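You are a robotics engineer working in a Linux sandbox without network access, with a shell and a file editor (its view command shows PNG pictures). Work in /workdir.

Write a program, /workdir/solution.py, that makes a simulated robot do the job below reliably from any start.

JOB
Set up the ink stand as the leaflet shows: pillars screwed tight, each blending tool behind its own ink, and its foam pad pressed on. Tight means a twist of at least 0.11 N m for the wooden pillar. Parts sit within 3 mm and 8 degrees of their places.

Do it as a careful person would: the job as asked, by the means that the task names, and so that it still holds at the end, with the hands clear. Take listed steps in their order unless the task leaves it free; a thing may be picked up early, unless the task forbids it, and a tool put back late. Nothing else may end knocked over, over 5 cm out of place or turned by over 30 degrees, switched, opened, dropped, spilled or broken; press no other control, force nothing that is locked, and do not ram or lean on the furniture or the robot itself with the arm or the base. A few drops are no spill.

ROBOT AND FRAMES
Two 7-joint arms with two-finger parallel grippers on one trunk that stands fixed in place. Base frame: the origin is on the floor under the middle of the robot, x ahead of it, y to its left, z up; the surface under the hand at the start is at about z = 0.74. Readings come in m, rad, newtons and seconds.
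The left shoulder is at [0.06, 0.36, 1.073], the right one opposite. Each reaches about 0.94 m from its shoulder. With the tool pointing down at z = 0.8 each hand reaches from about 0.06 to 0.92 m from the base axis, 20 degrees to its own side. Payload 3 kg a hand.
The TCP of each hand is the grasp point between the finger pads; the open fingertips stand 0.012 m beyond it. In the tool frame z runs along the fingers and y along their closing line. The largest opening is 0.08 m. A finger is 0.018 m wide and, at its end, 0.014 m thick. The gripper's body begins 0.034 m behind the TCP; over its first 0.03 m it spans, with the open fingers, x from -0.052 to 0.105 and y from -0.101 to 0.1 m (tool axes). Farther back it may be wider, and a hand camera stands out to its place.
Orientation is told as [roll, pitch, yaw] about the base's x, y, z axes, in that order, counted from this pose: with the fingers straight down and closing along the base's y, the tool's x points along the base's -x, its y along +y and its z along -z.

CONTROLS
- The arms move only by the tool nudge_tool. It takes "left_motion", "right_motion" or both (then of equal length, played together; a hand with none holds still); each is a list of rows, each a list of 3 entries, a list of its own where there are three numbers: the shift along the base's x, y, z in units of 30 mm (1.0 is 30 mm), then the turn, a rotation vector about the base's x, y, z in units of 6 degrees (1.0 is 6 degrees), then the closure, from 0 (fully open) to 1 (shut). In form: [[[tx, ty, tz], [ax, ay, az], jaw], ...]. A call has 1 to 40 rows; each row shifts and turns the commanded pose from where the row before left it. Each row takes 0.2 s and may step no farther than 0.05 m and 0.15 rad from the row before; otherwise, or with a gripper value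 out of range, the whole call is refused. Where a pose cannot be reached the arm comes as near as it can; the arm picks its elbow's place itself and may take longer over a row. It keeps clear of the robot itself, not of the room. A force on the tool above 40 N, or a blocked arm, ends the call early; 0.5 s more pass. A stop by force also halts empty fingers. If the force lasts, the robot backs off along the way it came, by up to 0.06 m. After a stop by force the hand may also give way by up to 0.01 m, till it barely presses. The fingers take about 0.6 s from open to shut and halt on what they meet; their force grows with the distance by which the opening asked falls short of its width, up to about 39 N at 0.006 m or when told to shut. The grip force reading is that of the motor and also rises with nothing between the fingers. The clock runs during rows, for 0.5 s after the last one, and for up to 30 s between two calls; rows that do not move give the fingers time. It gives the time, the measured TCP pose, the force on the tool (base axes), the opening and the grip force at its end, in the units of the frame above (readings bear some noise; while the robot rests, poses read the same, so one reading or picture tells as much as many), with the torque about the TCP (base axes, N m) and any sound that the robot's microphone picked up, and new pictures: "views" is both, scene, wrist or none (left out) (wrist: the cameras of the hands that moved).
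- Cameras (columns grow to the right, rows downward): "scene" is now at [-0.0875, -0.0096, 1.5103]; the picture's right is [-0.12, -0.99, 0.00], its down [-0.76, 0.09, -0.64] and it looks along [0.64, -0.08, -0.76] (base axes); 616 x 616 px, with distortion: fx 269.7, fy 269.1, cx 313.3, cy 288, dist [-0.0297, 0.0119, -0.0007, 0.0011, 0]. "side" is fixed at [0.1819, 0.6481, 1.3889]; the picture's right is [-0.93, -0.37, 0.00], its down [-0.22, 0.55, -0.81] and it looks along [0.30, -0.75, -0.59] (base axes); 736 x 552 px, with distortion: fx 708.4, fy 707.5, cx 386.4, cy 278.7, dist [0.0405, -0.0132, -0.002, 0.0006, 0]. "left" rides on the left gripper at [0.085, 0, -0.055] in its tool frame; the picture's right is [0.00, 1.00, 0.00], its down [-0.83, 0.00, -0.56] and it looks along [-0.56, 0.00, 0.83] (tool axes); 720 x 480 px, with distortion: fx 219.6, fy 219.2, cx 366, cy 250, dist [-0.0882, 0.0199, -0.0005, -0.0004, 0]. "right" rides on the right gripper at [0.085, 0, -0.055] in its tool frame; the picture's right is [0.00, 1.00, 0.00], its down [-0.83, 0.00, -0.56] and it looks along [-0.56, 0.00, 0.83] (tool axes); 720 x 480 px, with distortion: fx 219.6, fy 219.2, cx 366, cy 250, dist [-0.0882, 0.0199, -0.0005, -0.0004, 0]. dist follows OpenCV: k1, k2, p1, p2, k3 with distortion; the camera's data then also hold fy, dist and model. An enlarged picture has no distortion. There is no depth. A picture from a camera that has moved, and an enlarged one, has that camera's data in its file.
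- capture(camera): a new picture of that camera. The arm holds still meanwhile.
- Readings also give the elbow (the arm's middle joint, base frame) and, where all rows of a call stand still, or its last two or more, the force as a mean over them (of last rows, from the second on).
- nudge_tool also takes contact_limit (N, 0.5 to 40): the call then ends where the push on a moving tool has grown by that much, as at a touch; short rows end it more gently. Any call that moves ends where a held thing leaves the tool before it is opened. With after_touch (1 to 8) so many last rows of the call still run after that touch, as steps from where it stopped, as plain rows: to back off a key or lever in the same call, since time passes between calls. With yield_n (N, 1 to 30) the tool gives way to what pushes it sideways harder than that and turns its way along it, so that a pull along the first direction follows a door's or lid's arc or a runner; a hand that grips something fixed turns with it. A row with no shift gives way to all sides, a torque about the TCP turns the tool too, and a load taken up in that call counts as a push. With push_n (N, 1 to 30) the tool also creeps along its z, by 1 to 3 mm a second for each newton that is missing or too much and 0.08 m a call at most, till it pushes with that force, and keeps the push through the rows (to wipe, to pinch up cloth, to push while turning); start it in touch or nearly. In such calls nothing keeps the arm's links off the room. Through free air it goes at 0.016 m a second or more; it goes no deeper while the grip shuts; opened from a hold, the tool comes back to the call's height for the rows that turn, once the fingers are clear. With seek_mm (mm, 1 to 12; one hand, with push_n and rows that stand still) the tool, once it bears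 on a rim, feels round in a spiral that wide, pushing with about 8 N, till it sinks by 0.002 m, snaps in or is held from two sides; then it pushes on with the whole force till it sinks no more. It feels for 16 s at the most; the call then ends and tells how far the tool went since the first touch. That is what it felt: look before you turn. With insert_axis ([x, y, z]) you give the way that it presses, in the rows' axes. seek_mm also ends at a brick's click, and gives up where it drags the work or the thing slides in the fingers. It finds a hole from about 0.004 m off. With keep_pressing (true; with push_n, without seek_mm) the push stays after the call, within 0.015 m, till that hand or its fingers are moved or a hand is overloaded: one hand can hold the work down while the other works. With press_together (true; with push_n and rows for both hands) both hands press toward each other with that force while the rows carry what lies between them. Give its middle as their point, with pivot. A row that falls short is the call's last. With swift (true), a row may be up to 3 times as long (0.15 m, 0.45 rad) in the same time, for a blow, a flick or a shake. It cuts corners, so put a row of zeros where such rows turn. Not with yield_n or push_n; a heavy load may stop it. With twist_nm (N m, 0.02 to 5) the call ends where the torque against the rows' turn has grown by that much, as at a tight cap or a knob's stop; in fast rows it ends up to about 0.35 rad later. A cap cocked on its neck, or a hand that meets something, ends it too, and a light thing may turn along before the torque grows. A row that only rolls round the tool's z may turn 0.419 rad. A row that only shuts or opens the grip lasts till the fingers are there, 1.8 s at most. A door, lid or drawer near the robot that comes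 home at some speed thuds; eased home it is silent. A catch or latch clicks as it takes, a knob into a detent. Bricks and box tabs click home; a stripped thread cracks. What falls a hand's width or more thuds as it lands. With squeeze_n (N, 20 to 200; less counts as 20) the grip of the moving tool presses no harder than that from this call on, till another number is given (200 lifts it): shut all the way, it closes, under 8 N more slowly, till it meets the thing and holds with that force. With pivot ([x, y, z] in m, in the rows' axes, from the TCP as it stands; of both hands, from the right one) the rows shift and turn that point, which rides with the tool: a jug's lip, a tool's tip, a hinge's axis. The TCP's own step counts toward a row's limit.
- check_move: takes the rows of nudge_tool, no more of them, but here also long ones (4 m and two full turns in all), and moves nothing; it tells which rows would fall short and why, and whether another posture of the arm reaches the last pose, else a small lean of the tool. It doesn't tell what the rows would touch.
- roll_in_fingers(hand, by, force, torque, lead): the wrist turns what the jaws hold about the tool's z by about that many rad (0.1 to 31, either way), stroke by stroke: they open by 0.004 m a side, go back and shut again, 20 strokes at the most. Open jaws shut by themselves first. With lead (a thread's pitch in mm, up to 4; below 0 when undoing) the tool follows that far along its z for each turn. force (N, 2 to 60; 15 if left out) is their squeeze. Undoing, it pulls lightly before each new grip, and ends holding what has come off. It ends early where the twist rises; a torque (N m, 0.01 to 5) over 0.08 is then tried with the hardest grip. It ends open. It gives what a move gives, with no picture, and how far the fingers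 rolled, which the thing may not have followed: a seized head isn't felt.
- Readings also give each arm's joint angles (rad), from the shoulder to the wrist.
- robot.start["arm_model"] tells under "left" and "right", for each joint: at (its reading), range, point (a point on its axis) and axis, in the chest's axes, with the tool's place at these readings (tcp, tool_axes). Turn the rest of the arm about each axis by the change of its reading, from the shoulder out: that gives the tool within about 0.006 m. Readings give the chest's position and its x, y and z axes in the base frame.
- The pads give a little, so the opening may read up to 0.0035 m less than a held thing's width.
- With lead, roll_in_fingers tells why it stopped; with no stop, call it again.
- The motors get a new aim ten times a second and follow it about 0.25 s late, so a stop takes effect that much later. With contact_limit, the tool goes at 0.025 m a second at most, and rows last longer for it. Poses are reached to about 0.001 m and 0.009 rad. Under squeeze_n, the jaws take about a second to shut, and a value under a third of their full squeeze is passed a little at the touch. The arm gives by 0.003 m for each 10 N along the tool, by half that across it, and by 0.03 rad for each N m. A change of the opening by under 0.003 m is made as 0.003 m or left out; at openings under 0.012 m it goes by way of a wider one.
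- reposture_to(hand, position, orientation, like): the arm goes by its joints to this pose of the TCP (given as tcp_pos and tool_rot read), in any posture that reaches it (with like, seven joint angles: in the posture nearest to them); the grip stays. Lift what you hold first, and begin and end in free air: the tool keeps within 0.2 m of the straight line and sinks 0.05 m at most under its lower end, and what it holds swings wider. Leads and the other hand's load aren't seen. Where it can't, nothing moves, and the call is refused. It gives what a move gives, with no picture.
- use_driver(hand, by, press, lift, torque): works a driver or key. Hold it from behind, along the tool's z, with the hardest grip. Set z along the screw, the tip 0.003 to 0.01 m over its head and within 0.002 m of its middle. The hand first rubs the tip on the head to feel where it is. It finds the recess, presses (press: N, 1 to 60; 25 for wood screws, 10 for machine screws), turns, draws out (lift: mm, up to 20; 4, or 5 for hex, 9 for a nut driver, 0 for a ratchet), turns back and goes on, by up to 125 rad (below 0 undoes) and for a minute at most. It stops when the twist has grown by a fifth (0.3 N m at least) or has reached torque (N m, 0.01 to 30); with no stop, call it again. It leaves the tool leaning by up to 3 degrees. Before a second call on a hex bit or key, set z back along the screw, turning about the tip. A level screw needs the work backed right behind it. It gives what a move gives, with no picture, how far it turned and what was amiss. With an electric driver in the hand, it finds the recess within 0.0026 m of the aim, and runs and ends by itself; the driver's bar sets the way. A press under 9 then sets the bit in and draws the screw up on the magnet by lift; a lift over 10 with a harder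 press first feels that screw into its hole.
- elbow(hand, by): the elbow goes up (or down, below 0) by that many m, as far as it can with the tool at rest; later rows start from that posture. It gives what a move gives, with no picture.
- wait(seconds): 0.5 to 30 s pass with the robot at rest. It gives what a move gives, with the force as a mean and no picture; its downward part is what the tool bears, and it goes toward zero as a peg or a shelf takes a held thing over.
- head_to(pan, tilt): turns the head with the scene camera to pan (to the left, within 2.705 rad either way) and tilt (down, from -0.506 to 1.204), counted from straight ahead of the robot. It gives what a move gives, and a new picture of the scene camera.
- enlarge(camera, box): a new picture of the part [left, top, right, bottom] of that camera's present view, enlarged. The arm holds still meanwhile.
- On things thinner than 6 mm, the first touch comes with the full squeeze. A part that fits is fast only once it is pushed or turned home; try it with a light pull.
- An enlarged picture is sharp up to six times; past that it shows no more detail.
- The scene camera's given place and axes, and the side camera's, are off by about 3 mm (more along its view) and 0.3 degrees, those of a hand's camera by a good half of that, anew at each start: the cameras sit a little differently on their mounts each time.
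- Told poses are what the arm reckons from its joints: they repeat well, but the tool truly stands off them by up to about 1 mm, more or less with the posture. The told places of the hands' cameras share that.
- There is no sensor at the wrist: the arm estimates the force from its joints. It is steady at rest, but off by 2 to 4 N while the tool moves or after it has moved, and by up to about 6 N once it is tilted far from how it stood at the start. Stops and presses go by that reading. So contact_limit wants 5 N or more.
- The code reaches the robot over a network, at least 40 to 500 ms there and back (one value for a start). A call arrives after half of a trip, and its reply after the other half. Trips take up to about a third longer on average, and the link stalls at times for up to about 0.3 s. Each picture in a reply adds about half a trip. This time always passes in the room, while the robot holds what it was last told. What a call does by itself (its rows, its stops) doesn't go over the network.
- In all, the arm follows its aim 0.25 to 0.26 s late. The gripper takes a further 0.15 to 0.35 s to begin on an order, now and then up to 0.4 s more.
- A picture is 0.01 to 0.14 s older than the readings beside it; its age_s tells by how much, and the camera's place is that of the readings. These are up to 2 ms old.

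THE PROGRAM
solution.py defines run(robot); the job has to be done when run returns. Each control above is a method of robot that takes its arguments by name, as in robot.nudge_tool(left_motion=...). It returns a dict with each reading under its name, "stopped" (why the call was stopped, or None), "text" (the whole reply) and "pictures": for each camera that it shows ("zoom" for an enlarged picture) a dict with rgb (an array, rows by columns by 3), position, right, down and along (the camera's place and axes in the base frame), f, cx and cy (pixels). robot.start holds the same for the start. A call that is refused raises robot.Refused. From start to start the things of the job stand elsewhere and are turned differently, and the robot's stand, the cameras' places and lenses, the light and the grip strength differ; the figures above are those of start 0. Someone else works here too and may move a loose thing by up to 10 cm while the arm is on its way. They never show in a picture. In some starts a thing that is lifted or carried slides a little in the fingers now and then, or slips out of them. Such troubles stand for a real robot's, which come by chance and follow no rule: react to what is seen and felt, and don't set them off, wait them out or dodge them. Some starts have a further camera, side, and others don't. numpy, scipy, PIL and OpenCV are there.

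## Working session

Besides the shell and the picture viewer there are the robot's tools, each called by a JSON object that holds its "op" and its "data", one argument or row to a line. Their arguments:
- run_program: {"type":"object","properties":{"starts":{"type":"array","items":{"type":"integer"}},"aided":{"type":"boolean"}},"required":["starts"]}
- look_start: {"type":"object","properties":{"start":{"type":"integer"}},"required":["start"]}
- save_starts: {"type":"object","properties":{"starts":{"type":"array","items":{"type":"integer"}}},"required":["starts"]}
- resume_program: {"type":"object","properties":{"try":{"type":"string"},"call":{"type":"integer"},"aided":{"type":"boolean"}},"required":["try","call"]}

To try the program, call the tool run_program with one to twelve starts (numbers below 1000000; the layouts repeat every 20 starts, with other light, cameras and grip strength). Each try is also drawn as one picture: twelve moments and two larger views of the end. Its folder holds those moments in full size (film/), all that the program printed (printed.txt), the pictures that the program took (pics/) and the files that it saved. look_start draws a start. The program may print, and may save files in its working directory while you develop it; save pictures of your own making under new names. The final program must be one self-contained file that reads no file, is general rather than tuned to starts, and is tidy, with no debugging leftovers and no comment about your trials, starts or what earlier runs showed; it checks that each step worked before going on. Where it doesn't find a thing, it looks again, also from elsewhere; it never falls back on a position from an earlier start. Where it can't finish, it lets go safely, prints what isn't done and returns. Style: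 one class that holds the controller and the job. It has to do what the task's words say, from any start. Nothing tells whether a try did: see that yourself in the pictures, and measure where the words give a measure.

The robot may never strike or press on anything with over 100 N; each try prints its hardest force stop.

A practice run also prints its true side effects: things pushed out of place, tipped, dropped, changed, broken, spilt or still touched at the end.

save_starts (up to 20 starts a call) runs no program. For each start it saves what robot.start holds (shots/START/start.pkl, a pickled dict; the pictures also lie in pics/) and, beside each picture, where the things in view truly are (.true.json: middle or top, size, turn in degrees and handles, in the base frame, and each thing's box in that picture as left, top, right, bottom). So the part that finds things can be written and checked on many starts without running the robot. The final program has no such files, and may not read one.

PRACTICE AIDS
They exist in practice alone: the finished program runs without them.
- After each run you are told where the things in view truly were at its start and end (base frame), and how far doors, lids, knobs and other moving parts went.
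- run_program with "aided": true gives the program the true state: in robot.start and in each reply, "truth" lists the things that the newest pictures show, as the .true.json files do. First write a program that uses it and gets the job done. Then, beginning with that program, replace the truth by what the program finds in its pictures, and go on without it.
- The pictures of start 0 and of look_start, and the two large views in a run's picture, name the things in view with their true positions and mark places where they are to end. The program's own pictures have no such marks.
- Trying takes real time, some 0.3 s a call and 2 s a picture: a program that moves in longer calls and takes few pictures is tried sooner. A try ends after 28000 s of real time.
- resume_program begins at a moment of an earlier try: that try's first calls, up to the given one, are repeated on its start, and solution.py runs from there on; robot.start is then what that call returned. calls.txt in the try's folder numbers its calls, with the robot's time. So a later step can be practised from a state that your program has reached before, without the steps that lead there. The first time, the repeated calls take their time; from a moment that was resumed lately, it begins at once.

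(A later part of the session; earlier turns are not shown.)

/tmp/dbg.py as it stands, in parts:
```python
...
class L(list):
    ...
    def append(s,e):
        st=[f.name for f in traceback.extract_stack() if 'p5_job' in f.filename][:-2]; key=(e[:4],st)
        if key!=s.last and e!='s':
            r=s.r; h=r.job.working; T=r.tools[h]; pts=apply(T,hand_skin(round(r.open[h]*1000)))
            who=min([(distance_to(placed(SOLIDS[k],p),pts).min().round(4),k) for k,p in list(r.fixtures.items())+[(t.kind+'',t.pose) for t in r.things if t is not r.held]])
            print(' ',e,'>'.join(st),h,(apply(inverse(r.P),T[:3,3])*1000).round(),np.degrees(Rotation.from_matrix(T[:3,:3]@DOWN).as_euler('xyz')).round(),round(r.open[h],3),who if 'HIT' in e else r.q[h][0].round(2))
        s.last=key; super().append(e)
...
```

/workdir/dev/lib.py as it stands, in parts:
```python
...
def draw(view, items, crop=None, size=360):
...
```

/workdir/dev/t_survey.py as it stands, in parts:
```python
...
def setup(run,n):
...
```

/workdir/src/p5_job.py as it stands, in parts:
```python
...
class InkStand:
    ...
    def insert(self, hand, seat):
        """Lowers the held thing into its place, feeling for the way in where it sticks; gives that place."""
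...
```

```bash
cd /workdir && cat dev/t_survey.py dev/x_drop.py src/p6_dev.py; cat dev/build.py
```

```text
"""t_survey.py [-v] runglob[:call]... : replays logged surveys and compares with the logged truth"""
import sys,time,re; sys.path.insert(0,'/workdir/dev')
import lib
from lib import *
from multiprocessing import Pool
cv2.setNumThreads(1); VERB='-v' in sys.argv
def cases(a):
    g,_,only=a.partition(':')
    for d in sorted(glob.glob('/workdir/runs/'+g)):
        ns=[int(m) for m in re.findall(r'^\[(\d+) .*?\] survey',open(d+'/trace.txt').read(),re.M)]
        for n in (ns[1:5] if only=='later' else ns[:1] if only=='first' else [int(only)] if only else ns[:5]): yield d.split('/')[-1],n
def setup(run,n):
    log=pickle.load(open(f'/workdir/runs/{run}/log.pkl','rb'))[0]
    ks=[k for k in sorted(log) if k<=n and log[k]['camera'] in HANDS and log[k]['pose'][2,3]>1.05][-6:]
    V=[runview(run,k) for k in ks]; e=V[-1][1]
    s=InkStand(SimpleNamespace(start=dict(pickle.load(open('/workdir/shots/0/start.pkl','rb')),pictures={})))
    s.fixtures=dict(e['fixtures']); s.plates=dict.fromkeys(HANDS,s.fixtures['plate']); s.working='right'; s.order='brown blue green red yellow'.split()
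    s.things=[SimpleNamespace(**t) for t in e['things']]
    s.overviews=lambda h:[v for v,x in V if x['camera']==h]
    return s,V,e['truth']
def job(c):
    s,V,T=setup(*c); t=time.time(); s.survey(); out=[]; low=1
    mid=lambda x:apply(x.pose,[0,0,-.0265*(x.kind=='tool')])
    for x in s.things:
        if x.seat is None:
            d,n=min([(np.linalg.norm(mid(x)-t_['centre']),n) for n,t_ in T.items() if x.kind in n],default=(0,'')); low=min(low,x.merit)
            if d>.008 or VERB or (x.kind=='pillar' and x.merit<.7): out.append(f"{'PHANTOM ' if d>.008 else ''}{x.kind} m{x.merit:.2f} h{x.hue and round(x.hue)} {(apply(inverse(s.fixtures['plate']),x.pose[:3,3])*1000).round().astype(int).tolist()} t{np.degrees(tilt_of(x.pose)):.0f}")
    for n,t_ in T.items():
        if any(k in n for k in COUNT) and not any(x.kind in n and np.linalg.norm(mid(x)-t_['centre'])<.008 for x in s.things): out.append('MISS '+n+str((apply(inverse(s.fixtures['plate']),t_['centre'])*1000).round().astype(int).tolist())+f"t{t_['tilt']}")
    if sum(x.kind=='pillar' for x in s.things)<2: out.append('MISS pillar')
    return c,time.time()-t,low,out
if __name__=='__main__':
    C=[c for a in sys.argv[1:] if a!='-v' for c in cases(a)]; ts=[]; lows=[]
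    with Pool(2) as p:
        for c,t,low,o in p.imap(job,C):
            ts.append(t); lows.append(low)
            if o: print(*c,'; '.join(o),flush=True)
    print(len(C),'surveys; seconds',np.percentile(ts,[50,100]).round(),'lowest merits',np.sort(lows)[:8].round(2))
_insert = Dev.insert
def insert(s, hand, seat):
    kind = s.held.kind
    if not hasattr(s, 'rng'): s.rng = np.random.default_rng(int(1e6 * abs(s.plates['right'][0, 3])) + SEED); s.todo = list(INJECT)
    if kind in s.todo and (s.rng.random() < .6 or len(s.free_seats(kind)) <= s.todo.count(kind)) and not getattr(s, 'just', None) == (kind, len(s.free_seats(kind))):
        s.todo.remove(kind); s.just = kind, len(s.free_seats(kind)); a = s.rng.uniform(*AR)
        _, place = s.placing(hand, s.held, inverse(s.held.in_hand), [s.seat_pose(kind, seat, hand)], True, s.tool(hand)); place = shift(z=ENTRY[kind] + SLIDE) @ place
        points = np.r_[hand_skin(40), apply(s.held.in_hand, skin(SOLIDS[kind]))]
        sw = next_sweep(s.arms[hand], s.readings[hand + '_joint angles'], np.array([s.tool(hand), place]), TABLE_Z, 9, points, gauge(s.solids(s.held)))
        q0 = follow(s.arms[hand], np.array([s.readings[hand + '_joint angles']]), sw.start[None])[0]
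        s.travel(hand, forward(s.arms[hand], q0 * (1 - a) + a * sw.posture)[0][0])
        s.say('Note INJECT', kind, round(a, 2), mm(apply(inverse(s.plates[hand]), (s.tool(hand) @ s.held.in_hand)[:3, 3])))
        s.set_opening(hand, WIDTH[kind] + .006); s.play(hand, still_rows(3, s.jaws[hand]))
        raise Setback('injected')
    return _insert(s, hand, seat)
Dev.insert = insert


# ---- DEV ONLY
import pickle, time, traceback
np.set_printoptions(precision=4, suppress=True, linewidth=200)
TRACE = open('trace.txt', 'w')
_print = print
def print(*a):
    _print(*a, file=TRACE, flush=True)
    if str(a[0]).startswith(('Not done', 'Traceback')) or 'END' in a[1:2]: _print(*a)
def mm(v): return np.round(np.asarray(v) * 1000, 1).tolist()
def dg(v): return np.round(np.degrees(v), 1).tolist()
def show(p): return f"{mm(p[:3,3])} tilt {dg(tilt_of(p))} yaw {dg(heading(p[:3,0]))}"
def showt(p): return f"{mm(p[:3,3])} rpy {dg(Rotation.from_matrix(p[:3,:3]@DOWN).as_euler('xyz'))}"
class Spy:
    def __init__(s, robot): s.r = robot; s.start = robot.start; s.Refused = robot.Refused; s.n = 0; s.truth = {}; s.t = 0
    def __getattr__(s, name):
        def f(**k):
            r = getattr(s.r, name)(**k); s.n += 1; s.t = r.get('time', s.t)
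            for t in r.get('truth') or []: s.truth[t['name']] = t
            if r.get('stopped'): print(f'  [{s.n}] {name} stopped:', r['stopped'][:170].split('; the comm')[0], *([r.get(h + x) for h in HANDS if h + '_motion' in k for x in ('_tcp_pos', '_joint angles', '_contact_force')] if 'as much as' not in r['stopped'] else []))
            if name == 'check_move' and 'every row' not in r['text']: print(f'  [{s.n}] check:', r['text'][:200].replace('\n', ' '))
            if name == 'roll_in_fingers': print(f'  [{s.n}] rolled', {a: b for a, b in r.items() if 'roll' in a or 'stroke' in a}, r[k['hand'] + '_tcp_pos'], r[k['hand'] + '_wrist_torque'])
            for a in r:
                if ('sound' in a or 'heard' in a) and r[a]: print(f'  [{s.n}] SOUND', r[a])
            if 'push_n' in k: h = 'left' if 'left_motion' in k else 'right'; print(f'  [{s.n}] pushed', r[h + '_tcp_pos'], r[h + '_contact_force'], r.get(h + '_mean force'))
            return r
        return f
class Dev(InkStand):
    def say(s, *a): print(f'[{s.robot.n} {s.robot.t:.0f}s cpu{time.process_time():.0f}]', *a)
    def err(s, thing):
        c = [(np.linalg.norm(d), d, n, t) for n, t in s.robot.truth.items() if thing.kind in n for d in [apply(thing.pose, [0, 0, -.026 * (thing.kind == 'tool')]) - t['centre']]]
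        if not c: return ''
        _, d, n, t = min(c, key=lambda x: x[0]); return f"| {n.split()[0]} err {mm(d)} t{t['tilt']}"
    def look(s, camera, points):
        v = super().look(camera, points); s.lastview = v
        s.log[s.robot.n] = dict(pose=v.pose, f=v.f, middle=v.middle, gains=s.gains[camera], screens=list(v.screens), camera=camera, tool=s.tool(camera) if camera in HANDS else None, fixtures=dict(s.fixtures), things=[dict(vars(t)) for t in s.things], truth=dict(s.robot.truth))
        return v
    def calibrate(s, hand):
        super().calibrate(hand); s.say('cal', hand, show(s.plates[hand]), mm(difference(s.mounts[hand], CAMERA_MOUNT)))
    def survey(s):
        super().survey(); s.say('survey', 'rack' in s.fixtures and mm((inverse(s.fixtures['plate']) @ s.fixtures['rack'])[:3, 3]))
        for t in s.things:
            if t.seat is None: print('    ', t.kind, round(t.merit, 2), t.hue and round(float(t.hue)), show(t.pose), s.err(t))
    def plan(s, thing):
        p = super().plan(thing)
        s.say('plan', thing.kind, s.seat_for(thing), p and f'{p.hand} cost {p.cost:.1f} final {p.final} open {p.opening:.3f} pick {showt(p.pick)} place {showt(p.place)}'); return p
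    def inspect(s, hand, thing, *a):
        try: super().inspect(hand, thing, *a)
        finally: s.say('inspect', thing.kind, round(LAST[0].merit, 2), thing.hue and round(float(thing.hue)), show(thing.pose), s.err(thing))
    def inspect_held(s, hand, *a):
        before = s.held.in_hand; MERITS.clear()
        try: return super().inspect_held(hand, *a)
        finally: d = difference(s.held.in_hand, before); s.say('held', s.held.kind, np.round([MERITS[0], max(MERITS)], 2) if MERITS else None, 'open', s.opening(hand), 'change', mm(d[:3]), dg(d[3:]), s.err(s.held))
    def measure_seat(s, hand, seat):
        g = super().measure_seat(hand, seat); s.say('seat shift', mm(difference(g, s.seat_pose(s.held.kind, seat, hand))), 'q', round(QS[0], 2)); return g
    def settle(s, hand, goal, *a):
        n = s.robot.n; super().settle(hand, goal, *a); s.say('settled', s.robot.n - n, mm(difference(s.tool(hand), goal)))
    def release(s, hand):
        s.say('release at', show(s.tool(hand) @ s.held.in_hand), s.readings[hand + '_contact_force'], s.readings[hand + '_joint angles']); super().release(hand)
    def in_place(s, hand, thing, goal, slack):
        ok = super().in_place(hand, thing, goal, slack); s.say('IN PLACE' if ok else 'NOT IN PLACE', thing.kind, mm(thing.pose[:3, 3] - goal[:3, 3]), dg(tilt_of(thing.pose))); return ok
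    def head_fits(s, hand, pad_pose, guesses):
        r = super().head_fits(hand, pad_pose, guesses)
        c = min((t for n, t in s.robot.truth.items() if 'tool' in n), key=lambda t: abs(t['centre'][1] - pad_pose[1, 3]), default={'centre': None})
        s.say('head', np.round([q for _, q in r], 2), [mm(p[:3, 3] - g[:3, 3]) for (p, _), g in zip(r, guesses)][:2], c['centre'], s.opening(hand)); return r
    def holds_on(s, *a):
        ok = super().holds_on(*a); s.say('holds' if ok else 'Note LOOSE'); return ok
    def resume(s, thing, seat): s.say('RESUME', thing.kind, seat); super().resume(thing, seat)
    def touch_pose(s, hand, thing, point, slide, *yaws):
        p = super().touch_pose(hand, thing, point, slide, *yaws)
        if np.linalg.norm(slide) > .003 * (thing.kind == 'pad') and p is not None: s.say('Note', 'PUSH' if yaws else 'DRAG', hand, thing.kind, mm(apply(inverse(s.plates[hand]), thing.pose[:3, 3])), dg(tilt_of(thing.pose)), 'by', mm(slide))
        return p
    def review(s):
        s.say('REVIEW'); SEEN.clear()
        try: super().review()
        finally: s.say('reviewed', [(round(r.merit, 2), round(1000 * apart(r.pose, g), 1)) for g, r in SEEN])
    def advance(s, kind):
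        s.states[s.robot.n] = pickle.dumps({k: v for k, v in vars(s).items() if k not in ('robot', 'log', 'states', 'lastview', 'readings', 'lenses')} | dict(readings={k: v for k, v in s.readings.items() if k != 'pictures'}, lenses={c: dict(l, rgb=np.empty(l['rgb'].shape[:2] + (0,))) for c, l in s.lenses.items()}))
        s.say('ADVANCE', kind)
        if kind == STOP_AT: raise KeyError('stop')
        super().advance(kind)
LAST, MERITS, QS, SEEN = [None], [], [0], []
_sighting, _judged, _fit = sighting, judged, fit
def sighting(*a, **k): LAST[0] = _sighting(*a, **k); SEEN.append((a[1], LAST[0])); return LAST[0]
def fit(*a, **k): r = _fit(*a, **k); QS[0] = r[1]; MERITS.append(r[1]); return r
PULL = False
def report(d):
    spy = d.robot; spy.capture(camera='scene'); T = spy.truth
    P = np.array([t for t in spy.r.start['truth'] if 'rail' in t['name']][0]['centre']) + [-.13, 0, .004] if not STATE else d.plates['right'][:3, 3]
    errs = {}
    for n, t in T.items():
        kind = next((k for k in COUNT if k in n), None)
        if kind in (None, 'pillar'): continue
        seat = 0 if kind == 'rail' else d.order.index(n.split()[0])
        e = t['centre'] - (P + (inverse(d.plates['right']) @ d.seat_pose(kind, seat, 'right'))[:3, 3] - UP * .026 * (kind == 'tool'))
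        errs.setdefault(kind, []).append(round(float(np.linalg.norm(e)) * 1000, 1) + 100 * (t['tilt'] > 4))
    d.say('END', 'true errors', errs)
    if PULL: gentle_pull(d)
def gentle_pull(d):
    out = []; spy = d.robot; T = spy.truth; hand = 'left'
    for thing in d.seated('pad'):
        name = d.order[thing.seat]; get = lambda: np.array([[T[name + k]['yaw'], 1000 * T[name + k]['centre'][2]] for k in (' foam pad', ' blending tool')])
        d.jaws[hand] = 1 - .04 / .08
        for k in range(2):
            _, place = d.placing(hand, thing, grips('pad')[0][1], [thing.pose], False, d.tool(hand)); place = shift(z=.0015) @ place
            if not k: d.travel(hand, raised(place, .03)); d.inspect(hand, thing)
        a = get(); d.move(hand, place, contact_limit=10); d.settle(hand, place)
        d.set_opening(hand, .026); d.move(hand, stepped(place, np.r_[0, 0, .005, 0, 0, .26])); spy.capture(camera=hand)
        b = (get() - a).round().astype(int); out.append(f'{name} turn {b[:,0]} lift {b[:,1]}')
        d.move(hand, shift(z=.0005) @ place); d.set_opening(hand, .04); d.withdraw(hand)
    d.use(None); d.say('END', '; '.join(out))
def run(robot):
    spy = Spy(robot)
    if STATE: spy.start = dict(robot.start, pictures={})
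    d = Dev(spy); d.log, d.states = {}, {}
    if STATE:
        import base64, zlib
        vars(d).update(pickle.loads(zlib.decompress(base64.b64decode(STATE)))); spy.n = STATE_N
    try: d.run()
    except Exception as e: print(str(e) if str(e) == "'stop'" else traceback.format_exc()[-900:])
    d.say('END', d.unfinished())
    try:
        if spy.truth: report(d)
    except Exception: print(traceback.format_exc()[-500:])
    pickle.dump((d.log, d.states), open('log.pkl', 'wb'))
"""build.py [final] [stop=kind] [state=run:call] [set=CODE]"""
import sys, glob, pickle, base64, zlib
args = dict(a.split('=', 1) if '=' in a else (a, 1) for a in sys.argv[1:])
files = sorted(glob.glob('/workdir/src/p[1-5]*.py'))
s = ''.join(open(f).read() for f in files)
if 'final' not in args:
    s += open('/workdir/src/p6_dev.py').read() + f"STOP_AT = {args.get('stop')!r}\nSTATE = None\n"
    if 'state' in args:
        run, n = args['state'].split(':'); st = pickle.load(open(f'/workdir/runs/{run}/log.pkl', 'rb'))[1][int(n)]
        s += f"STATE_N = {n}\nSTATE = {base64.b64encode(zlib.compress(st))!r}\n"
    s += args.get('set', '').replace(';', '\n') + '\n'
    if 'extra' in args: s += open(args['extra']).read()
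compile(s, 'solution.py', 'exec'); open('/workdir/solution.py', 'w').write(s); print(files, len(s.splitlines()), 'lines')
```

```bash
cd /workdir && cat dev/lib.py | head -60; cat dev/ev2.py; grep -n "survey" runs/045_start41/trace.txt | head -20
```

```text
import sys, glob
sys.path.insert(0, '/workdir/dev')
from util import *
for f in sorted(glob.glob('/workdir/src/p[1-5]*.py')): exec(compile(open(f).read(), f, 'exec'))
def draw(view, items, crop=None, size=360):
    im = np.clip(view.image, 0, 255).astype(np.uint8).copy(); sc=1; off=np.zeros(2)
    if crop is not None:
        c = project(view, crop[0]); z = apply(inverse(view.pose), crop[0])[2]; h = crop[1] * view.f / z
        sc = size / (2 * h); off = c - h
        im = cv2.warpAffine(im, np.array([[sc, 0, -off[0] * sc], [0, sc, -off[1] * sc]]), (size, size), flags=cv2.INTER_CUBIC)
    for kind, pose in items:
        for p in (outline(kind, pose, view).pixels - off) * sc: cv2.circle(im, tuple(int(round(x * 8)) for x in p), 6, (255, 0, 255), -1, cv2.LINE_AA, 3)
    return im
def true_plate(T): return shift(*(np.array(T['five hole rail']['centre']) + [-0.13, 0, 0.004]))
R0=np.diag([-1.,1,-1])
MOUNT0=frame(np.column_stack([[0,1,0],[-0.82727,0,-0.56181],[-0.56181,0,0.82727]]),[0.085,0,-0.055])
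def tool_of(p):
    h=p['hand']; return frame(Rotation.from_euler('xyz',p['reading'][h+'_tool_rot']).as_matrix()@R0,p['reading'][h+'_tcp_pos'])
def grey_gains(views, plate):
    pts=apply(plate,[(x,y,0) for x in np.linspace(0,.05,6) for y in np.linspace(-.1,.1,15)])
    c=np.concatenate([sample(smoothed(v,2),project(v,pts)) for v in views]); c=c[c.max(1)<=max(245,np.percentile(c.max(1),20))]
    m=np.median(c/c.mean(1,keepdims=True),0); return 1/m
def dataset(i):
    import os
    log,T=loadlog(f'/workdir/data/{i}'); P=true_plate(T); V={}; fn=f'/tmp/cal{i}.pkl'
    if not os.path.exists(fn):
        cal={}
        for h in HANDS:
            views=[make_view(log[f'cal_{h}_{k}'],tool_of(log[f'cal_{h}_{k}'])@MOUNT0) for k in range(4)]
            pl,c,q=fit_mount(P,views); cal[h]=(pl,c,grey_gains(views,pl))
        pickle.dump(cal,open(fn,'wb'))
    cal=pickle.load(open(fn,'rb'))
    for k,p in log.items():
        if p.get('hand') in HANDS: V[k]=make_view(p,tool_of(p)@MOUNT0@cal[p['hand']][1],cal[p['hand']][2]); V[k].tool=tool_of(p)
    return V,T,{h:cal[h][0] for h in HANDS},log
def runview(run, n, cache={}):
    """view saved by the dev build at call n of a run, with its log entry"""
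    d=f'/workdir/runs/{run}'
    if run not in cache: cache[run]=pickle.load(open(d+'/log.pkl','rb'))[0], sorted(glob.glob(d+'/pics/*_zoom.png'),key=lambda f:int(f.split('/')[-1].split('_')[0]))
    log,files=cache[run]; e=log[n]; rgb=np.array(Image.open(files[sorted(log).index(n)-len(log)]).convert('RGB'))
    return make_view(dict(rgb=rgb,f=e['f'],cx=e['middle'][0],cy=e['middle'][1]),e['pose'],e['gains'],e['screens']), e
"""ev2.py RUN kind [max] : short story of the recoveries, in the plate's frame"""
import sys,re,pickle,numpy as np
run,kind=sys.argv[1:3]; L=open(f'/workdir/runs/{run}/trace.txt').read().splitlines(); out=[]; on=False; n=0
P=np.array(eval(re.search(r'cal \w+ (\[.*?\])','\n'.join(L)).group(1))) if any(' cal ' in l for l in L) else np.zeros(3)
def rel(m): return str((np.array(eval(m))-P).round().astype(int).tolist()).replace(' ','')
for l in L:
    m=re.match(r' *\[(\d+)',l); n=int(m.group(1)) if m else n
    if 'INJECT' in l or 'left the tool' in l: on=True
    if not on: continue
    if 'INJECT' in l: out.append(f'\n{n} INJ '+l.split('INJECT')[1].strip().replace(' ',''))
    elif l.startswith('     '+kind) and not l.endswith(' t0') or l.startswith('     '+kind) and float(l.split()[1])<.75:
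        m=re.match(r' +\w+ ([\d.]+) \S+ (\[.*?\]) tilt ([\d.]+) yaw (\S+).*?err (\[.*?\]) t(\d+)',l)
        if m: out.append(f'saw{rel(m.group(2))}t{float(m.group(3)):.0f}m{m.group(1)}'+(f'(err{np.linalg.norm(eval(m.group(5))):.0f},t{m.group(6)})' if np.linalg.norm(eval(m.group(5)))>4 else ''))
    elif 'Note P' in l or 'Note D' in l: out.append(f'{n}'+re.sub(r'.*Note (\w+) \w+ \w+ .* by \[(-?\d+)\.\d, (-?\d+).*',r'\1(\2,\3)',l))
    elif l.startswith('Setback') and 'injected' not in l and 'shoved' not in l: out.append('!'+re.sub(r'the |Setback: |can be found and gripped|;.*','',l)[:34])
    elif 'release at' in l: m=re.search(r'at (\[.*?\]) tilt ([\d.]+)',l); out.append(f'{n}rel{rel(m.group(1))}t{float(m.group(2)):.0f}')
    elif 'NOT IN' in l: out.append('NOTIN')
    elif 'IN PLACE' in l: out.append("OK")
    elif 'stopped' in l and 'as much' not in l: out.append(f'{n}STOP '+l.split('stopped')[-1][:60])
print('==',run,' '.join(out)[:int(sys.argv[3]) if len(sys.argv)>3 else 2500])
3:[74 123s cpu58] survey [96.0, 278.2, 44.0]
130:[357 892s cpu117] survey [95.7, 278.1, 44.0]
158:[432 1054s cpu188] survey [95.1, 278.4, 44.0]
184:[499 1204s cpu258] survey [96.3, 278.2, 44.0]
209:[571 1368s cpu342] survey [96.6, 280.6, 44.0]
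228:[633 1507s cpu429] survey [95.8, 278.3, 44.0]
236:[663 1588s cpu498] survey [96.1, 278.4, 44.0]
244:[693 1667s cpu562] survey [95.5, 278.4, 44.0]
255:[729 1760s cpu630] survey [95.5, 278.4, 44.0]
263:[757 1834s cpu697] survey [96.3, 278.4, 44.0]
271:[787 1914s cpu751] survey [95.5, 278.1, 44.0]
```

```bash
cd /workdir && cat > dev/v_case.py <<'EOF'
"""v_case.py run 'name' n1 n2 .. : crops round a thing in the survey views"""
import sys; sys.path.insert(0,'/workdir/dev'); args=sys.argv[1:]; sys.argv=sys.argv[:1]
from t_survey import *
rows=[]
for n in map(int,args[2:]):
    s,V,T=setup(args[0],n); c=np.array(T[args[1]]['centre'])
    rows.append(np.hstack([draw(v,[],(c,.06),240) for v,_ in V]))
Image.fromarray(np.vstack(rows)).save('/tmp/case.png')
EOF
OMP_NUM_THREADS=1 timeout 200 python dev/v_case.py 045_start41 'green blending tool' 633 663 693
```

```text
(no output)
```

View /tmp/case.png

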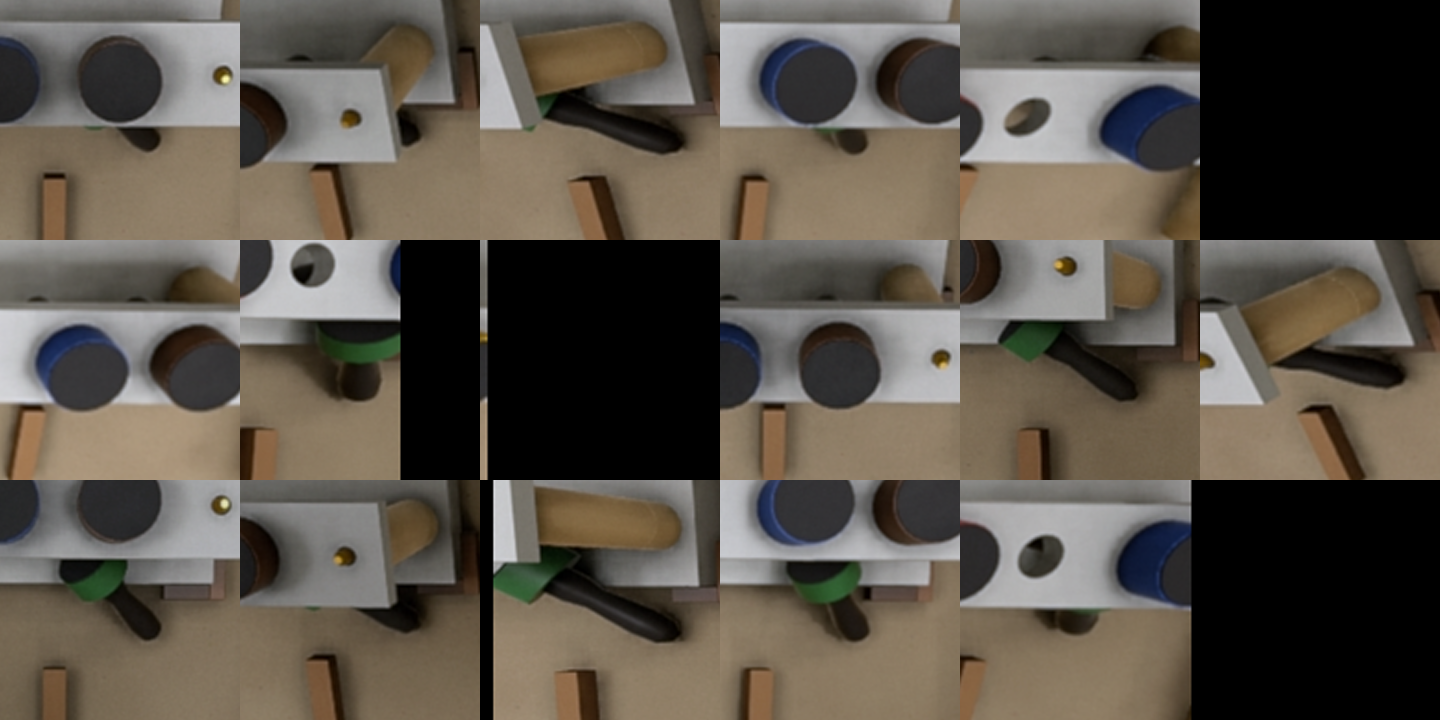

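```bash
cd /workdir && OMP_NUM_THREADS=1 timeout 500 python dev/t_survey.py 045_start41:663 045_start41:693 045_start41:729 045_start41:757; for r in 41 43 47 49; do python dev/ev2.py 045_start$r tool 900; done
```

```text
045_start41 663 MISS green blending tool[69, 98, 3]t58
045_start41 729 MISS green blending tool[69, 98, 3]t58
045_start41 757 MISS green blending tool[69, 98, 3]t58
4 surveys; seconds [66. 69.] lowest merits [0.74 0.8  0.82 0.85]
== 045_start41 
324 INJ tool0.41[82.0,165.3,176.4] 380rel[30,-45,82]t0 OK 
399 INJ tool0.55[90.8,120.8,174.8] 453rel[30,87,82]t0 OK 
468 INJ tool0.27[107.0,176.0,175.5] 519rel[30,43,82]t0 OK 
538 INJ tool0.91[52.3,-53.3,175.4] saw[137,-15,-3]t83m0.85 598rel[30,-88,94]t0 OK !no tool  !no tool  !no tool  saw[-30,71,35]t1m0.64(err78,t0) !tool is not where it was !no tool  !no tool  !no tool 
== 045_start43 
298 INJ tool0.94[38.6,-22.8,174.8] 351rel[30,87,82]t0 OK 
365 INJ tool0.78[62.0,57.2,250.2] saw[81,57,-12]t17m0.57(err45,t107) 422rel[29,-45,82]t0 OK 
437 INJ tool0.37[126.3,171.8,174.5] saw[141,190,21]t82m0.57(err23,t0) 490rel[29,-88,82]t0 OK 
505 INJ tool0.8[54.9,78.6,176.2] saw[86,57,-1]t102m0.82 saw[139,29,-4]t83m0.81(err6,t93) !rail is not where it was 567rel[86,57,10]t105 saw[138,29,-3]t85m0.79(err5,t93) saw[114,72,0]t67m0.72(err10,t93) 608DRAG(19,16) saw[144,39,-3]t92m0.83 saw[-27,72,55]t2m0.75(err12,t23) !rail is not where it was 668rel[-25,75,56]t21 saw[85,60,0]t101m0.84 saw[13,-88,78]t16m0.81 !rail is not where it was 723rel[84,60,-1]t104 saw[-4,-33,63]t16m0.86 saw[145,37,-3]t83m0.83(err6,t93) 770DRAG(33,-37) saw[150,42,-3]t96m0.83 saw[-5,-32,62]t16m0.79 824DRAG(49,-8)
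== 045_start47 
288 INJ tool0.46[87.3,151.0,183.2] saw[152,149,-1]t80m0.8 339rel[32,-2,82]t0 OK 
353 INJ tool0.84[40.5,113.2,174.8] saw[150,148,-1]t79m0.79 404rel[33,-89,82]t0 OK 
418 INJ tool0.38[98.9,157.3,224.7] saw[130,115,-2]t94m0.81 saw[121,188,-1]t92m0.6(err15,t80) 466rel[30,88,82]t0 OK 484DRAG(45,21) saw[153,121,-2]t80m0.8 saw[145,185,-1]t79m0.75 
542 INJ tool0.73[60.4,101.5,178.9] saw[126,115,-2]t79m0.82 saw[144,185,-2]t79m0.82 584DRAG(50,-2) saw[148,102,-2]t93m0.81 saw[146,185,-3]t79m0.72 630PUSH(39,-42) saw[145,185,-1]t80m0.75 saw[-30,0,13]t164m0.63(err59,t0) !tool is not where it was saw[144,184,-1]t80m0.78 saw[213,49,-12]t81m0.74 719DRAG(33,-36) saw[154,166,-3]t82m0.85 saw[213,49,-12]t81m0.77 765DRAG(11,-48)
== 045_start49 110STOP  in row 4 (right hand): the held thing left the tool [0.6552 !stopped in row 4 (right hand): hel 112rel[130,-298,40]t0 162rel[31,-128,36]t0 166STOP : the twist at the wrist rose to the torque asked for OK 187rel[29,0,70]t0 OK 209rel[-32,44,4]t0 OK 230rel[-32,-88,4]t0 OK 252rel[-32,0,11]t0 OK 270rel[-32,88,14]t0 OK 290rel[-32,-44,12]t0 OK 
310 INJ tool0.84[54.1,40.2,174.9] saw[110,41,-12]t179m0.84 365rel[30,90,81]t0 OK 
379 INJ tool0.39[80.9,171.7,177.4] saw[110,42,-11]t179m0.81 430rel[29,45,82]t0 OK 
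444 INJ tool0.25[77.0,115.5,188.4] saw[80,115,-14]t2m0.61(err45,t58) saw[53,95,9]t164m0.59(err33,t0) 498rel[29,-87,82]t0 OK !tool is not where it was saw[111,41,-12]t179m0.84 saw[79,114,-12]t18m0.69(err41,t58) 554rel[140,-219,-2]t109 !tool is not where it was saw[137,-228,-3]t81m0.86 
608 INJ tool0.23[101.2,-173.6,192.3] saw[101,-165,-2]t81m0.87 saw[81,116,-18]t16m0.63(err48,t58) 660
```

```bash
cd /workdir && python dev/build.py stop=pad extra=dev/x_drop.py set='SEED=0;AR=(.15,1.0);INJECT=["tool"]*4;MOST_SETBACKS=8' && tail -25 solution.py | cut -c1-120 | head -12
```

```text
['/workdir/src/p1_head.py', '/workdir/src/p2_geom.py', '/workdir/src/p3_vision.py', '/workdir/src/p4_find.py', '/workdir/src/p4b_hand.py', '/workdir/src/p5_job.py'] 1918 lines
        if spy.truth: report(d)
    except Exception: print(traceback.format_exc()[-500:])
    pickle.dump((d.log, d.states), open('log.pkl', 'wb'))
STOP_AT = 'pad'
STATE = None
SEED=0
AR=(.15,1.0)
INJECT=["tool"]*4
MOST_SETBACKS=8
_insert = Dev.insert
def insert(s, hand, seat):
    kind = s.held.kind
```

{"op": "run_program", "data": {
  "starts": [41,43,47,49],
  "aided": true
}}

```text
start 41: the program ran to its end; ended at 2156 s after 863 calls; force stops 0; side effects: none; picture: runs/046_start41/film.png
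truly, at the start (base frame, m): five hole rail middle [0.655, -0.03, 0.764], turned -90.0 degrees; brown ink cube middle [0.422, -0.095, 0.76], turned 153.0 degrees; brown blending tool middle [0.59, 0.225, 0.793], turned -90.0 degrees; brown foam pad middle [0.505, 0.24, 0.755], turned -90.0 degrees; blue ink cube middle [0.552, -0.304, 0.76], turned 82.0 degrees; blue blending tool middle [0.65, 0.2, 0.793], turned -90.0 degrees; blue foam pad middle [0.435, 0.27, 0.755], turned -90.0 degrees; green ink cube middle [0.574, -0.36, 0.76], turned 72.0 degrees; green blending tool middle [0.65, 0.25, 0.793], turned -90.0 degrees; green foam pad middle [0.505, 0.3, 0.755], turned -90.0 degrees; red ink cube middle [0.384, -0.329, 0.756], turned -60.0 degrees; red blending tool middle [0.59, 0.275, 0.793], turned -90.0 degrees; red foam pad middle [0.435, 0.21, 0.755], turned -90.0 degrees; yellow ink cube middle [0.628, -0.278, 0.76], turned 105.0 degrees; yellow blending tool middle [0.65, 0.3, 0.793], turned -90.0 degrees; yellow foam pad middle [0.505, 0.18, 0.755], turned -90.0 degrees
truly, at the end (base frame, m): five hole rail middle [0.556, -0.031, 0.838], turned -90.0 degrees; brown ink cube middle [0.492, 0.058, 0.771], turned 90.0 degrees; brown blending tool middle [0.556, 0.058, 0.824], turned 6.0 degrees; brown foam pad middle [0.505, 0.24, 0.755], turned -90.0 degrees; blue ink cube middle [0.493, 0.013, 0.771], turned 91.0 degrees; blue blending tool middle [0.555, 0.013, 0.824], turned -90.0 degrees; blue foam pad middle [0.435, 0.27, 0.755], turned -90.0 degrees; green ink cube middle [0.493, -0.031, 0.771], turned 0.0 degrees; green blending tool middle [0.556, -0.032, 0.824], turned 130.0 degrees; green foam pad middle [0.505, 0.3, 0.755], turned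 -90.0 degrees; red ink cube middle [0.493, -0.074, 0.771], turned 89.0 degrees; red blending tool middle [0.555, -0.075, 0.824], turned -90.0 degrees; red foam pad middle [0.435, 0.21, 0.755], turned -90.0 degrees; yellow ink cube middle [0.493, -0.117, 0.771], turned 90.0 degrees; yellow blending tool middle [0.555, -0.118, 0.824], turned -135.0 degrees; yellow foam pad middle [0.527, 0.167, 0.755], turned -149.0 degrees
[862 2155s cpu849] END ['pad']
[863 2155s cpu849] END true errors {'rail': [1.5], 'cube': [1.0, 1.0, 1.0, 0.0, 1.0], 'tool': [1.0, 1.0, 2.2, 1.0, 0.1], 'pad': [217.4, 302.6, 350.8, 326.6, 406.0]}

start 43: the program ran to its end; ended at 1366 s after 625 calls; force stops 0; side effects: none; picture: runs/046_start43/film.png
truly, at the start (base frame, m): five hole rail middle [0.655, 0.02, 0.764], turned -90.0 degrees; brown ink cube middle [0.409, 0.081, 0.76], turned 151.0 degrees; brown blending tool middle [0.59, 0.275, 0.793], turned -90.0 degrees; brown foam pad middle [0.505, 0.29, 0.755], turned -90.0 degrees; blue ink cube middle [0.381, 0.006, 0.755], turned -84.0 degrees; blue blending tool middle [0.65, 0.25, 0.793], turned -90.0 degrees; blue foam pad middle [0.435, 0.32, 0.755], turned -90.0 degrees; green ink cube middle [0.384, -0.145, 0.757], turned 52.0 degrees; green blending tool middle [0.65, 0.3, 0.793], turned -90.0 degrees; green foam pad middle [0.514, 0.359, 0.755], turned 73.0 degrees; red ink cube middle [0.676, -0.341, 0.76], turned 54.0 degrees; red blending tool middle [0.59, 0.325, 0.793], turned -90.0 degrees; red foam pad middle [0.426, 0.272, 0.755], turned -15.0 degrees; yellow ink cube middle [0.558, -0.319, 0.76], turned -147.0 degrees; yellow blending tool middle [0.65, 0.35, 0.793], turned -90.0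 degrees; yellow foam pad middle [0.505, 0.23, 0.755], turned -90.0 degrees
truly, at the end (base frame, m): five hole rail middle [0.555, 0.02, 0.838], turned -90.0 degrees; brown ink cube middle [0.493, 0.107, 0.771], turned 90.0 degrees; brown blending tool middle [0.555, 0.108, 0.824], turned 133.0 degrees; brown foam pad middle [0.505, 0.29, 0.755], turned -90.0 degrees; blue ink cube middle [0.494, 0.063, 0.771], turned 90.0 degrees; blue blending tool middle [0.555, 0.065, 0.824], turned -162.0 degrees; blue foam pad middle [0.435, 0.32, 0.755], turned -90.0 degrees; green ink cube middle [0.493, 0.019, 0.771], turned -180.0 degrees; green blending tool middle [0.556, 0.02, 0.824], turned -90.0 degrees; green foam pad middle [0.514, 0.359, 0.755], turned 73.0 degrees; red ink cube middle [0.493, -0.024, 0.771], turned 0.0 degrees; red blending tool middle [0.556, -0.024, 0.824], turned -165.0 degrees; red foam pad middle [0.426, 0.272, 0.755], turned -15.0 degrees; yellow ink cube middle [0.492, -0.068, 0.771], turned 90.0 degrees; yellow blending tool middle [0.555, -0.068, 0.824], turned -135.0 degrees; yellow foam pad middle [0.505, 0.23, 0.755], turned -90.0 degrees
[624 1365s cpu347] END ['pad']
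[625 1365s cpu347] END true errors {'rail': [0.4], 'cube': [1.0, 1.4, 1.0, 0.0, 1.0], 'tool': [0.1, 1.0, 1.0, 1.0, 0.1], 'pad': [217.4, 302.6, 358.1, 340.4, 320.9]}

start 47: the program ran to its end; ended at 1538 s after 748 calls; force stops 0; side effects: none; picture: runs/046_start47/film.png
truly, at the start (base frame, m): five hole rail middle [0.555, -0.08, 0.764], turned -90.0 degrees; brown ink cube middle [0.337, -0.292, 0.76], turned 170.0 degrees; brown blending tool middle [0.49, 0.175, 0.793], turned -90.0 degrees; brown foam pad middle [0.422, 0.185, 0.755], turned 116.0 degrees; blue ink cube middle [0.324, -0.055, 0.76], turned -167.0 degrees; blue blending tool middle [0.55, 0.15, 0.793], turned -90.0 degrees; blue foam pad middle [0.335, 0.22, 0.755], turned -90.0 degrees; green ink cube middle [0.485, -0.463, 0.755], turned 90.0 degrees; green blending tool middle [0.55, 0.2, 0.793], turned -90.0 degrees; green foam pad middle [0.405, 0.25, 0.755], turned -90.0 degrees; red ink cube middle [0.299, -0.111, 0.76], turned -18.0 degrees; red blending tool middle [0.49, 0.225, 0.793], turned -90.0 degrees; red foam pad middle [0.335, 0.16, 0.755], turned -90.0 degrees; yellow ink cube middle [0.362, -0.44, 0.76], turned 57.0 degrees; yellow blending tool middle [0.55, 0.25, 0.793], turned -90.0 degrees; yellow foam pad middle [0.417, 0.117, 0.755], turned 77.0 degrees
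truly, at the end (base frame, m): five hole rail middle [0.456, -0.08, 0.838], turned -90.0 degrees; brown ink cube middle [0.394, 0.008, 0.771], turned 0.0 degrees; brown blending tool middle [0.456, 0.009, 0.824], turned -90.0 degrees; brown foam pad middle [0.422, 0.185, 0.755], turned 116.0 degrees; blue ink cube middle [0.394, -0.036, 0.771], turned 0.0 degrees; blue blending tool middle [0.456, -0.037, 0.824], turned -135.0 degrees; blue foam pad middle [0.335, 0.22, 0.755], turned -90.0 degrees; green ink cube middle [0.392, -0.08, 0.771], turned 0.0 degrees; green blending tool middle [0.456, -0.081, 0.824], turned -89.0 degrees; green foam pad middle [0.405, 0.25, 0.755], turned -90.0 degrees; red ink cube middle [0.393, -0.124, 0.771], turned 0.0 degrees; red blending tool middle [0.455, -0.123, 0.824], turned -90.0 degrees; red foam pad middle [0.335, 0.16, 0.755], turned -90.0 degrees; yellow ink cube middle [0.393, -0.169, 0.771], turned -90.0 degrees; yellow blending tool middle [0.456, -0.168, 0.824], turned -56.0 degrees; yellow foam pad middle [0.417, 0.117, 0.755], turned 77.0 degrees
[747 1538s cpu629] END ['pad']
[748 1538s cpu629] END true errors {'rail': [1.1], 'cube': [1.0, 1.0, 1.0, 0.0, 1.0], 'tool': [1.4, 1.4, 1.4, 1.0, 1.0], 'pad': [209.9, 302.6, 350.8, 326.6, 307.1]}

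start 49: the program ran to its end; ended at 1230 s after 580 calls; force stops 0; side effects: none; picture: runs/046_start49/film.png
truly, at the start (base frame, m): five hole rail middle [0.655, 0.02, 0.764], turned -90.0 degrees; brown ink cube middle [0.382, -0.106, 0.755], turned 176.0 degrees; brown blending tool middle [0.59, 0.275, 0.793], turned -90.0 degrees; brown foam pad middle [0.488, 0.292, 0.755], turned -171.0 degrees; blue ink cube middle [0.43, 0.073, 0.76], turned -84.0 degrees; blue blending tool middle [0.65, 0.25, 0.793], turned -90.0 degrees; blue foam pad middle [0.435, 0.32, 0.755], turned -90.0 degrees; green ink cube middle [0.639, -0.336, 0.76], turned 19.0 degrees; green blending tool middle [0.65, 0.3, 0.793], turned -90.0 degrees; green foam pad middle [0.505, 0.35, 0.755], turned -90.0 degrees; red ink cube middle [0.536, -0.242, 0.76], turned -134.0 degrees; red blending tool middle [0.59, 0.325, 0.793], turned -90.0 degrees; red foam pad middle [0.435, 0.26, 0.755], turned -90.0 degrees; yellow ink cube middle [0.439, -0.309, 0.76], turned -10.0 degrees; yellow blending tool middle [0.65, 0.35, 0.793], turned -90.0 degrees; yellow foam pad middle [0.487, 0.242, 0.755], turned 102.0 degrees
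truly, at the end (base frame, m): five hole rail middle [0.555, 0.019, 0.838], turned -90.0 degrees; brown ink cube middle [0.493, 0.107, 0.771], turned 1.0 degrees; brown blending tool middle [0.555, 0.107, 0.824], turned -90.0 degrees; brown foam pad middle [0.488, 0.292, 0.755], turned -171.0 degrees; blue ink cube middle [0.493, 0.064, 0.771], turned -90.0 degrees; blue blending tool middle [0.555, 0.063, 0.824], turned -160.0 degrees; blue foam pad middle [0.435, 0.32, 0.755], turned -90.0 degrees; green ink cube middle [0.493, 0.019, 0.771], turned 1.0 degrees; green blending tool middle [0.554, 0.02, 0.824], turned -90.0 degrees; green foam pad middle [0.505, 0.35, 0.755], turned -90.0 degrees; red ink cube middle [0.493, -0.024, 0.771], turned -179.0 degrees; red blending tool middle [0.554, -0.025, 0.824], turned -135.0 degrees; red foam pad middle [0.435, 0.26, 0.755], turned -90.0 degrees; yellow ink cube middle [0.493, -0.068, 0.771], turned -90.0 degrees; yellow blending tool middle [0.555, -0.069, 0.824], turned -142.0 degrees; yellow foam pad middle [0.487, 0.242, 0.755], turned 102.0 degrees
[579 1230s cpu435] END ['pad']
[580 1230s cpu435] END true errors {'rail': [1.1], 'cube': [1.0, 0.0, 1.0, 0.0, 0.0], 'tool': [1.0, 1.0, 1.0, 1.4, 1.0], 'pad': [223.6, 302.6, 350.8, 326.6, 335.2]}
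```

```bash
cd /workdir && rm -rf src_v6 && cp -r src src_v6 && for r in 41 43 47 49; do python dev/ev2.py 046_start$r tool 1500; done
```

```text
== 046_start41 
342 INJ tool0.69[47.8,140.5,174.8] saw[124,143,-3]t86m0.84 395rel[29,44,83]t0 OK 
409 INJ tool0.44[102.7,150.5,174.3] saw[125,136,-4]t86m0.77 saw[82,138,-14]t84m0.7(err45,t88) 464rel[29,-87,84]t0 OK !no tool  !no tool  saw[108,108,-1]t112m0.82 saw[124,136,-3]t88m0.75 548rel[141,-218,-1]t81 
561 INJ tool0.2[106.3,-155.8,199.1] saw[125,139,-4]t86m0.83 saw[104,-162,-2]t80m0.83 620rel[30,0,94]t0 OK 634DRAG(11,-22) saw[123,127,-2]t80m0.82 680DRAG(49,-6) saw[148,130,-11]t179m0.85 749rel[-82,340,-1]t109 !tool is not where it was saw[-104,363,0]t67m0.89 
805 INJ tool0.73[-6.1,186.1,165.9] saw[-5,188,10]t65m0.84 859rel[30,88,83]t0 OK
== 046_start43 258STOP  (right hand): the held thing left the tool !stopped (right hand): held thing l 309rel[-32,-44,13]t0 OK 337rel[30,-1,82]t0 OK 
352 INJ tool0.19[63.6,222.2,174.7] 405rel[30,-45,82]t0 OK 
420 INJ tool0.4[53.4,168.0,177.9] saw[55,165,41]t3m0.92 471rel[29,-89,82]t0 OK 
485 INJ tool0.81[52.6,76.1,174.1] saw[89,145,-2]t79m0.83 537rel[-101,198,-2]t81 556rel[30,43,94]t0 OK 
570 INJ tool0.93[32.8,93.8,165.8] saw[33,46,106]t55m0.88 621rel[29,88,82]t0 OK
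== 046_start47 227STOP  (right hand): the held thing left the tool !stopped (right hand): held thing l 281rel[-32,-89,6]t0 OK 302rel[-33,0,4]t0 OK 323rel[-32,88,4]t0 OK 342rel[-33,44,16]t0 OK 367rel[-31,-44,12]t0 OK 387rel[31,88,82]t0 OK 
401 INJ tool0.88[49.1,30.6,173.7] saw[120,36,-1]t79m0.82 457rel[31,-44,83]t0 OK 
472 INJ tool0.75[90.8,15.3,179.2] saw[120,36,0]t81m0.81 527rel[32,43,82]t0 OK 
541 INJ tool0.35[72.2,-22.1,189.9] saw[121,36,-1]t79m0.83 587rel[31,-88,83]t0 OK 594DRAG(38,-32) saw[119,23,-1]t76m0.83 642DRAG(42,-26) saw[123,6,-1]t79m0.86 
692 INJ tool0.48[75.9,-14.5,149.3] saw[154,2,-1]t66m0.84 744rel[31,1,94]t0 OK
== 046_start49 
264 INJ tool0.45[56.1,178.5,174.1] saw[58,179,41]t2m0.83 316rel[30,0,82]t0 OK 336rel[30,87,82]t0 OK 
350 INJ tool0.39[95.6,150.8,174.1] 405rel[30,-44,83]t0 OK 
419 INJ tool0.35[75.5,111.2,190.3] 462STOP  in row 5 (right hand): the held thing left the tool [0.6012 !stopped in row 5 (right hand): hel 510rel[30,44,83]t0 OK 
525 INJ tool0.29[131.1,207.4,174.6] 576rel[30,-88,83]t0 OK
```

```bash
cd /workdir && python dev/build.py extra=dev/x_drop.py set='SEED=1;AR=(.15,1.0);INJECT=["pillar","cube","cube","pad","pad","pad"]'
```

```text
['/workdir/src/p1_head.py', '/workdir/src/p2_geom.py', '/workdir/src/p3_vision.py', '/workdir/src/p4_find.py', '/workdir/src/p4b_hand.py', '/workdir/src/p5_job.py'] 1917 lines
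```

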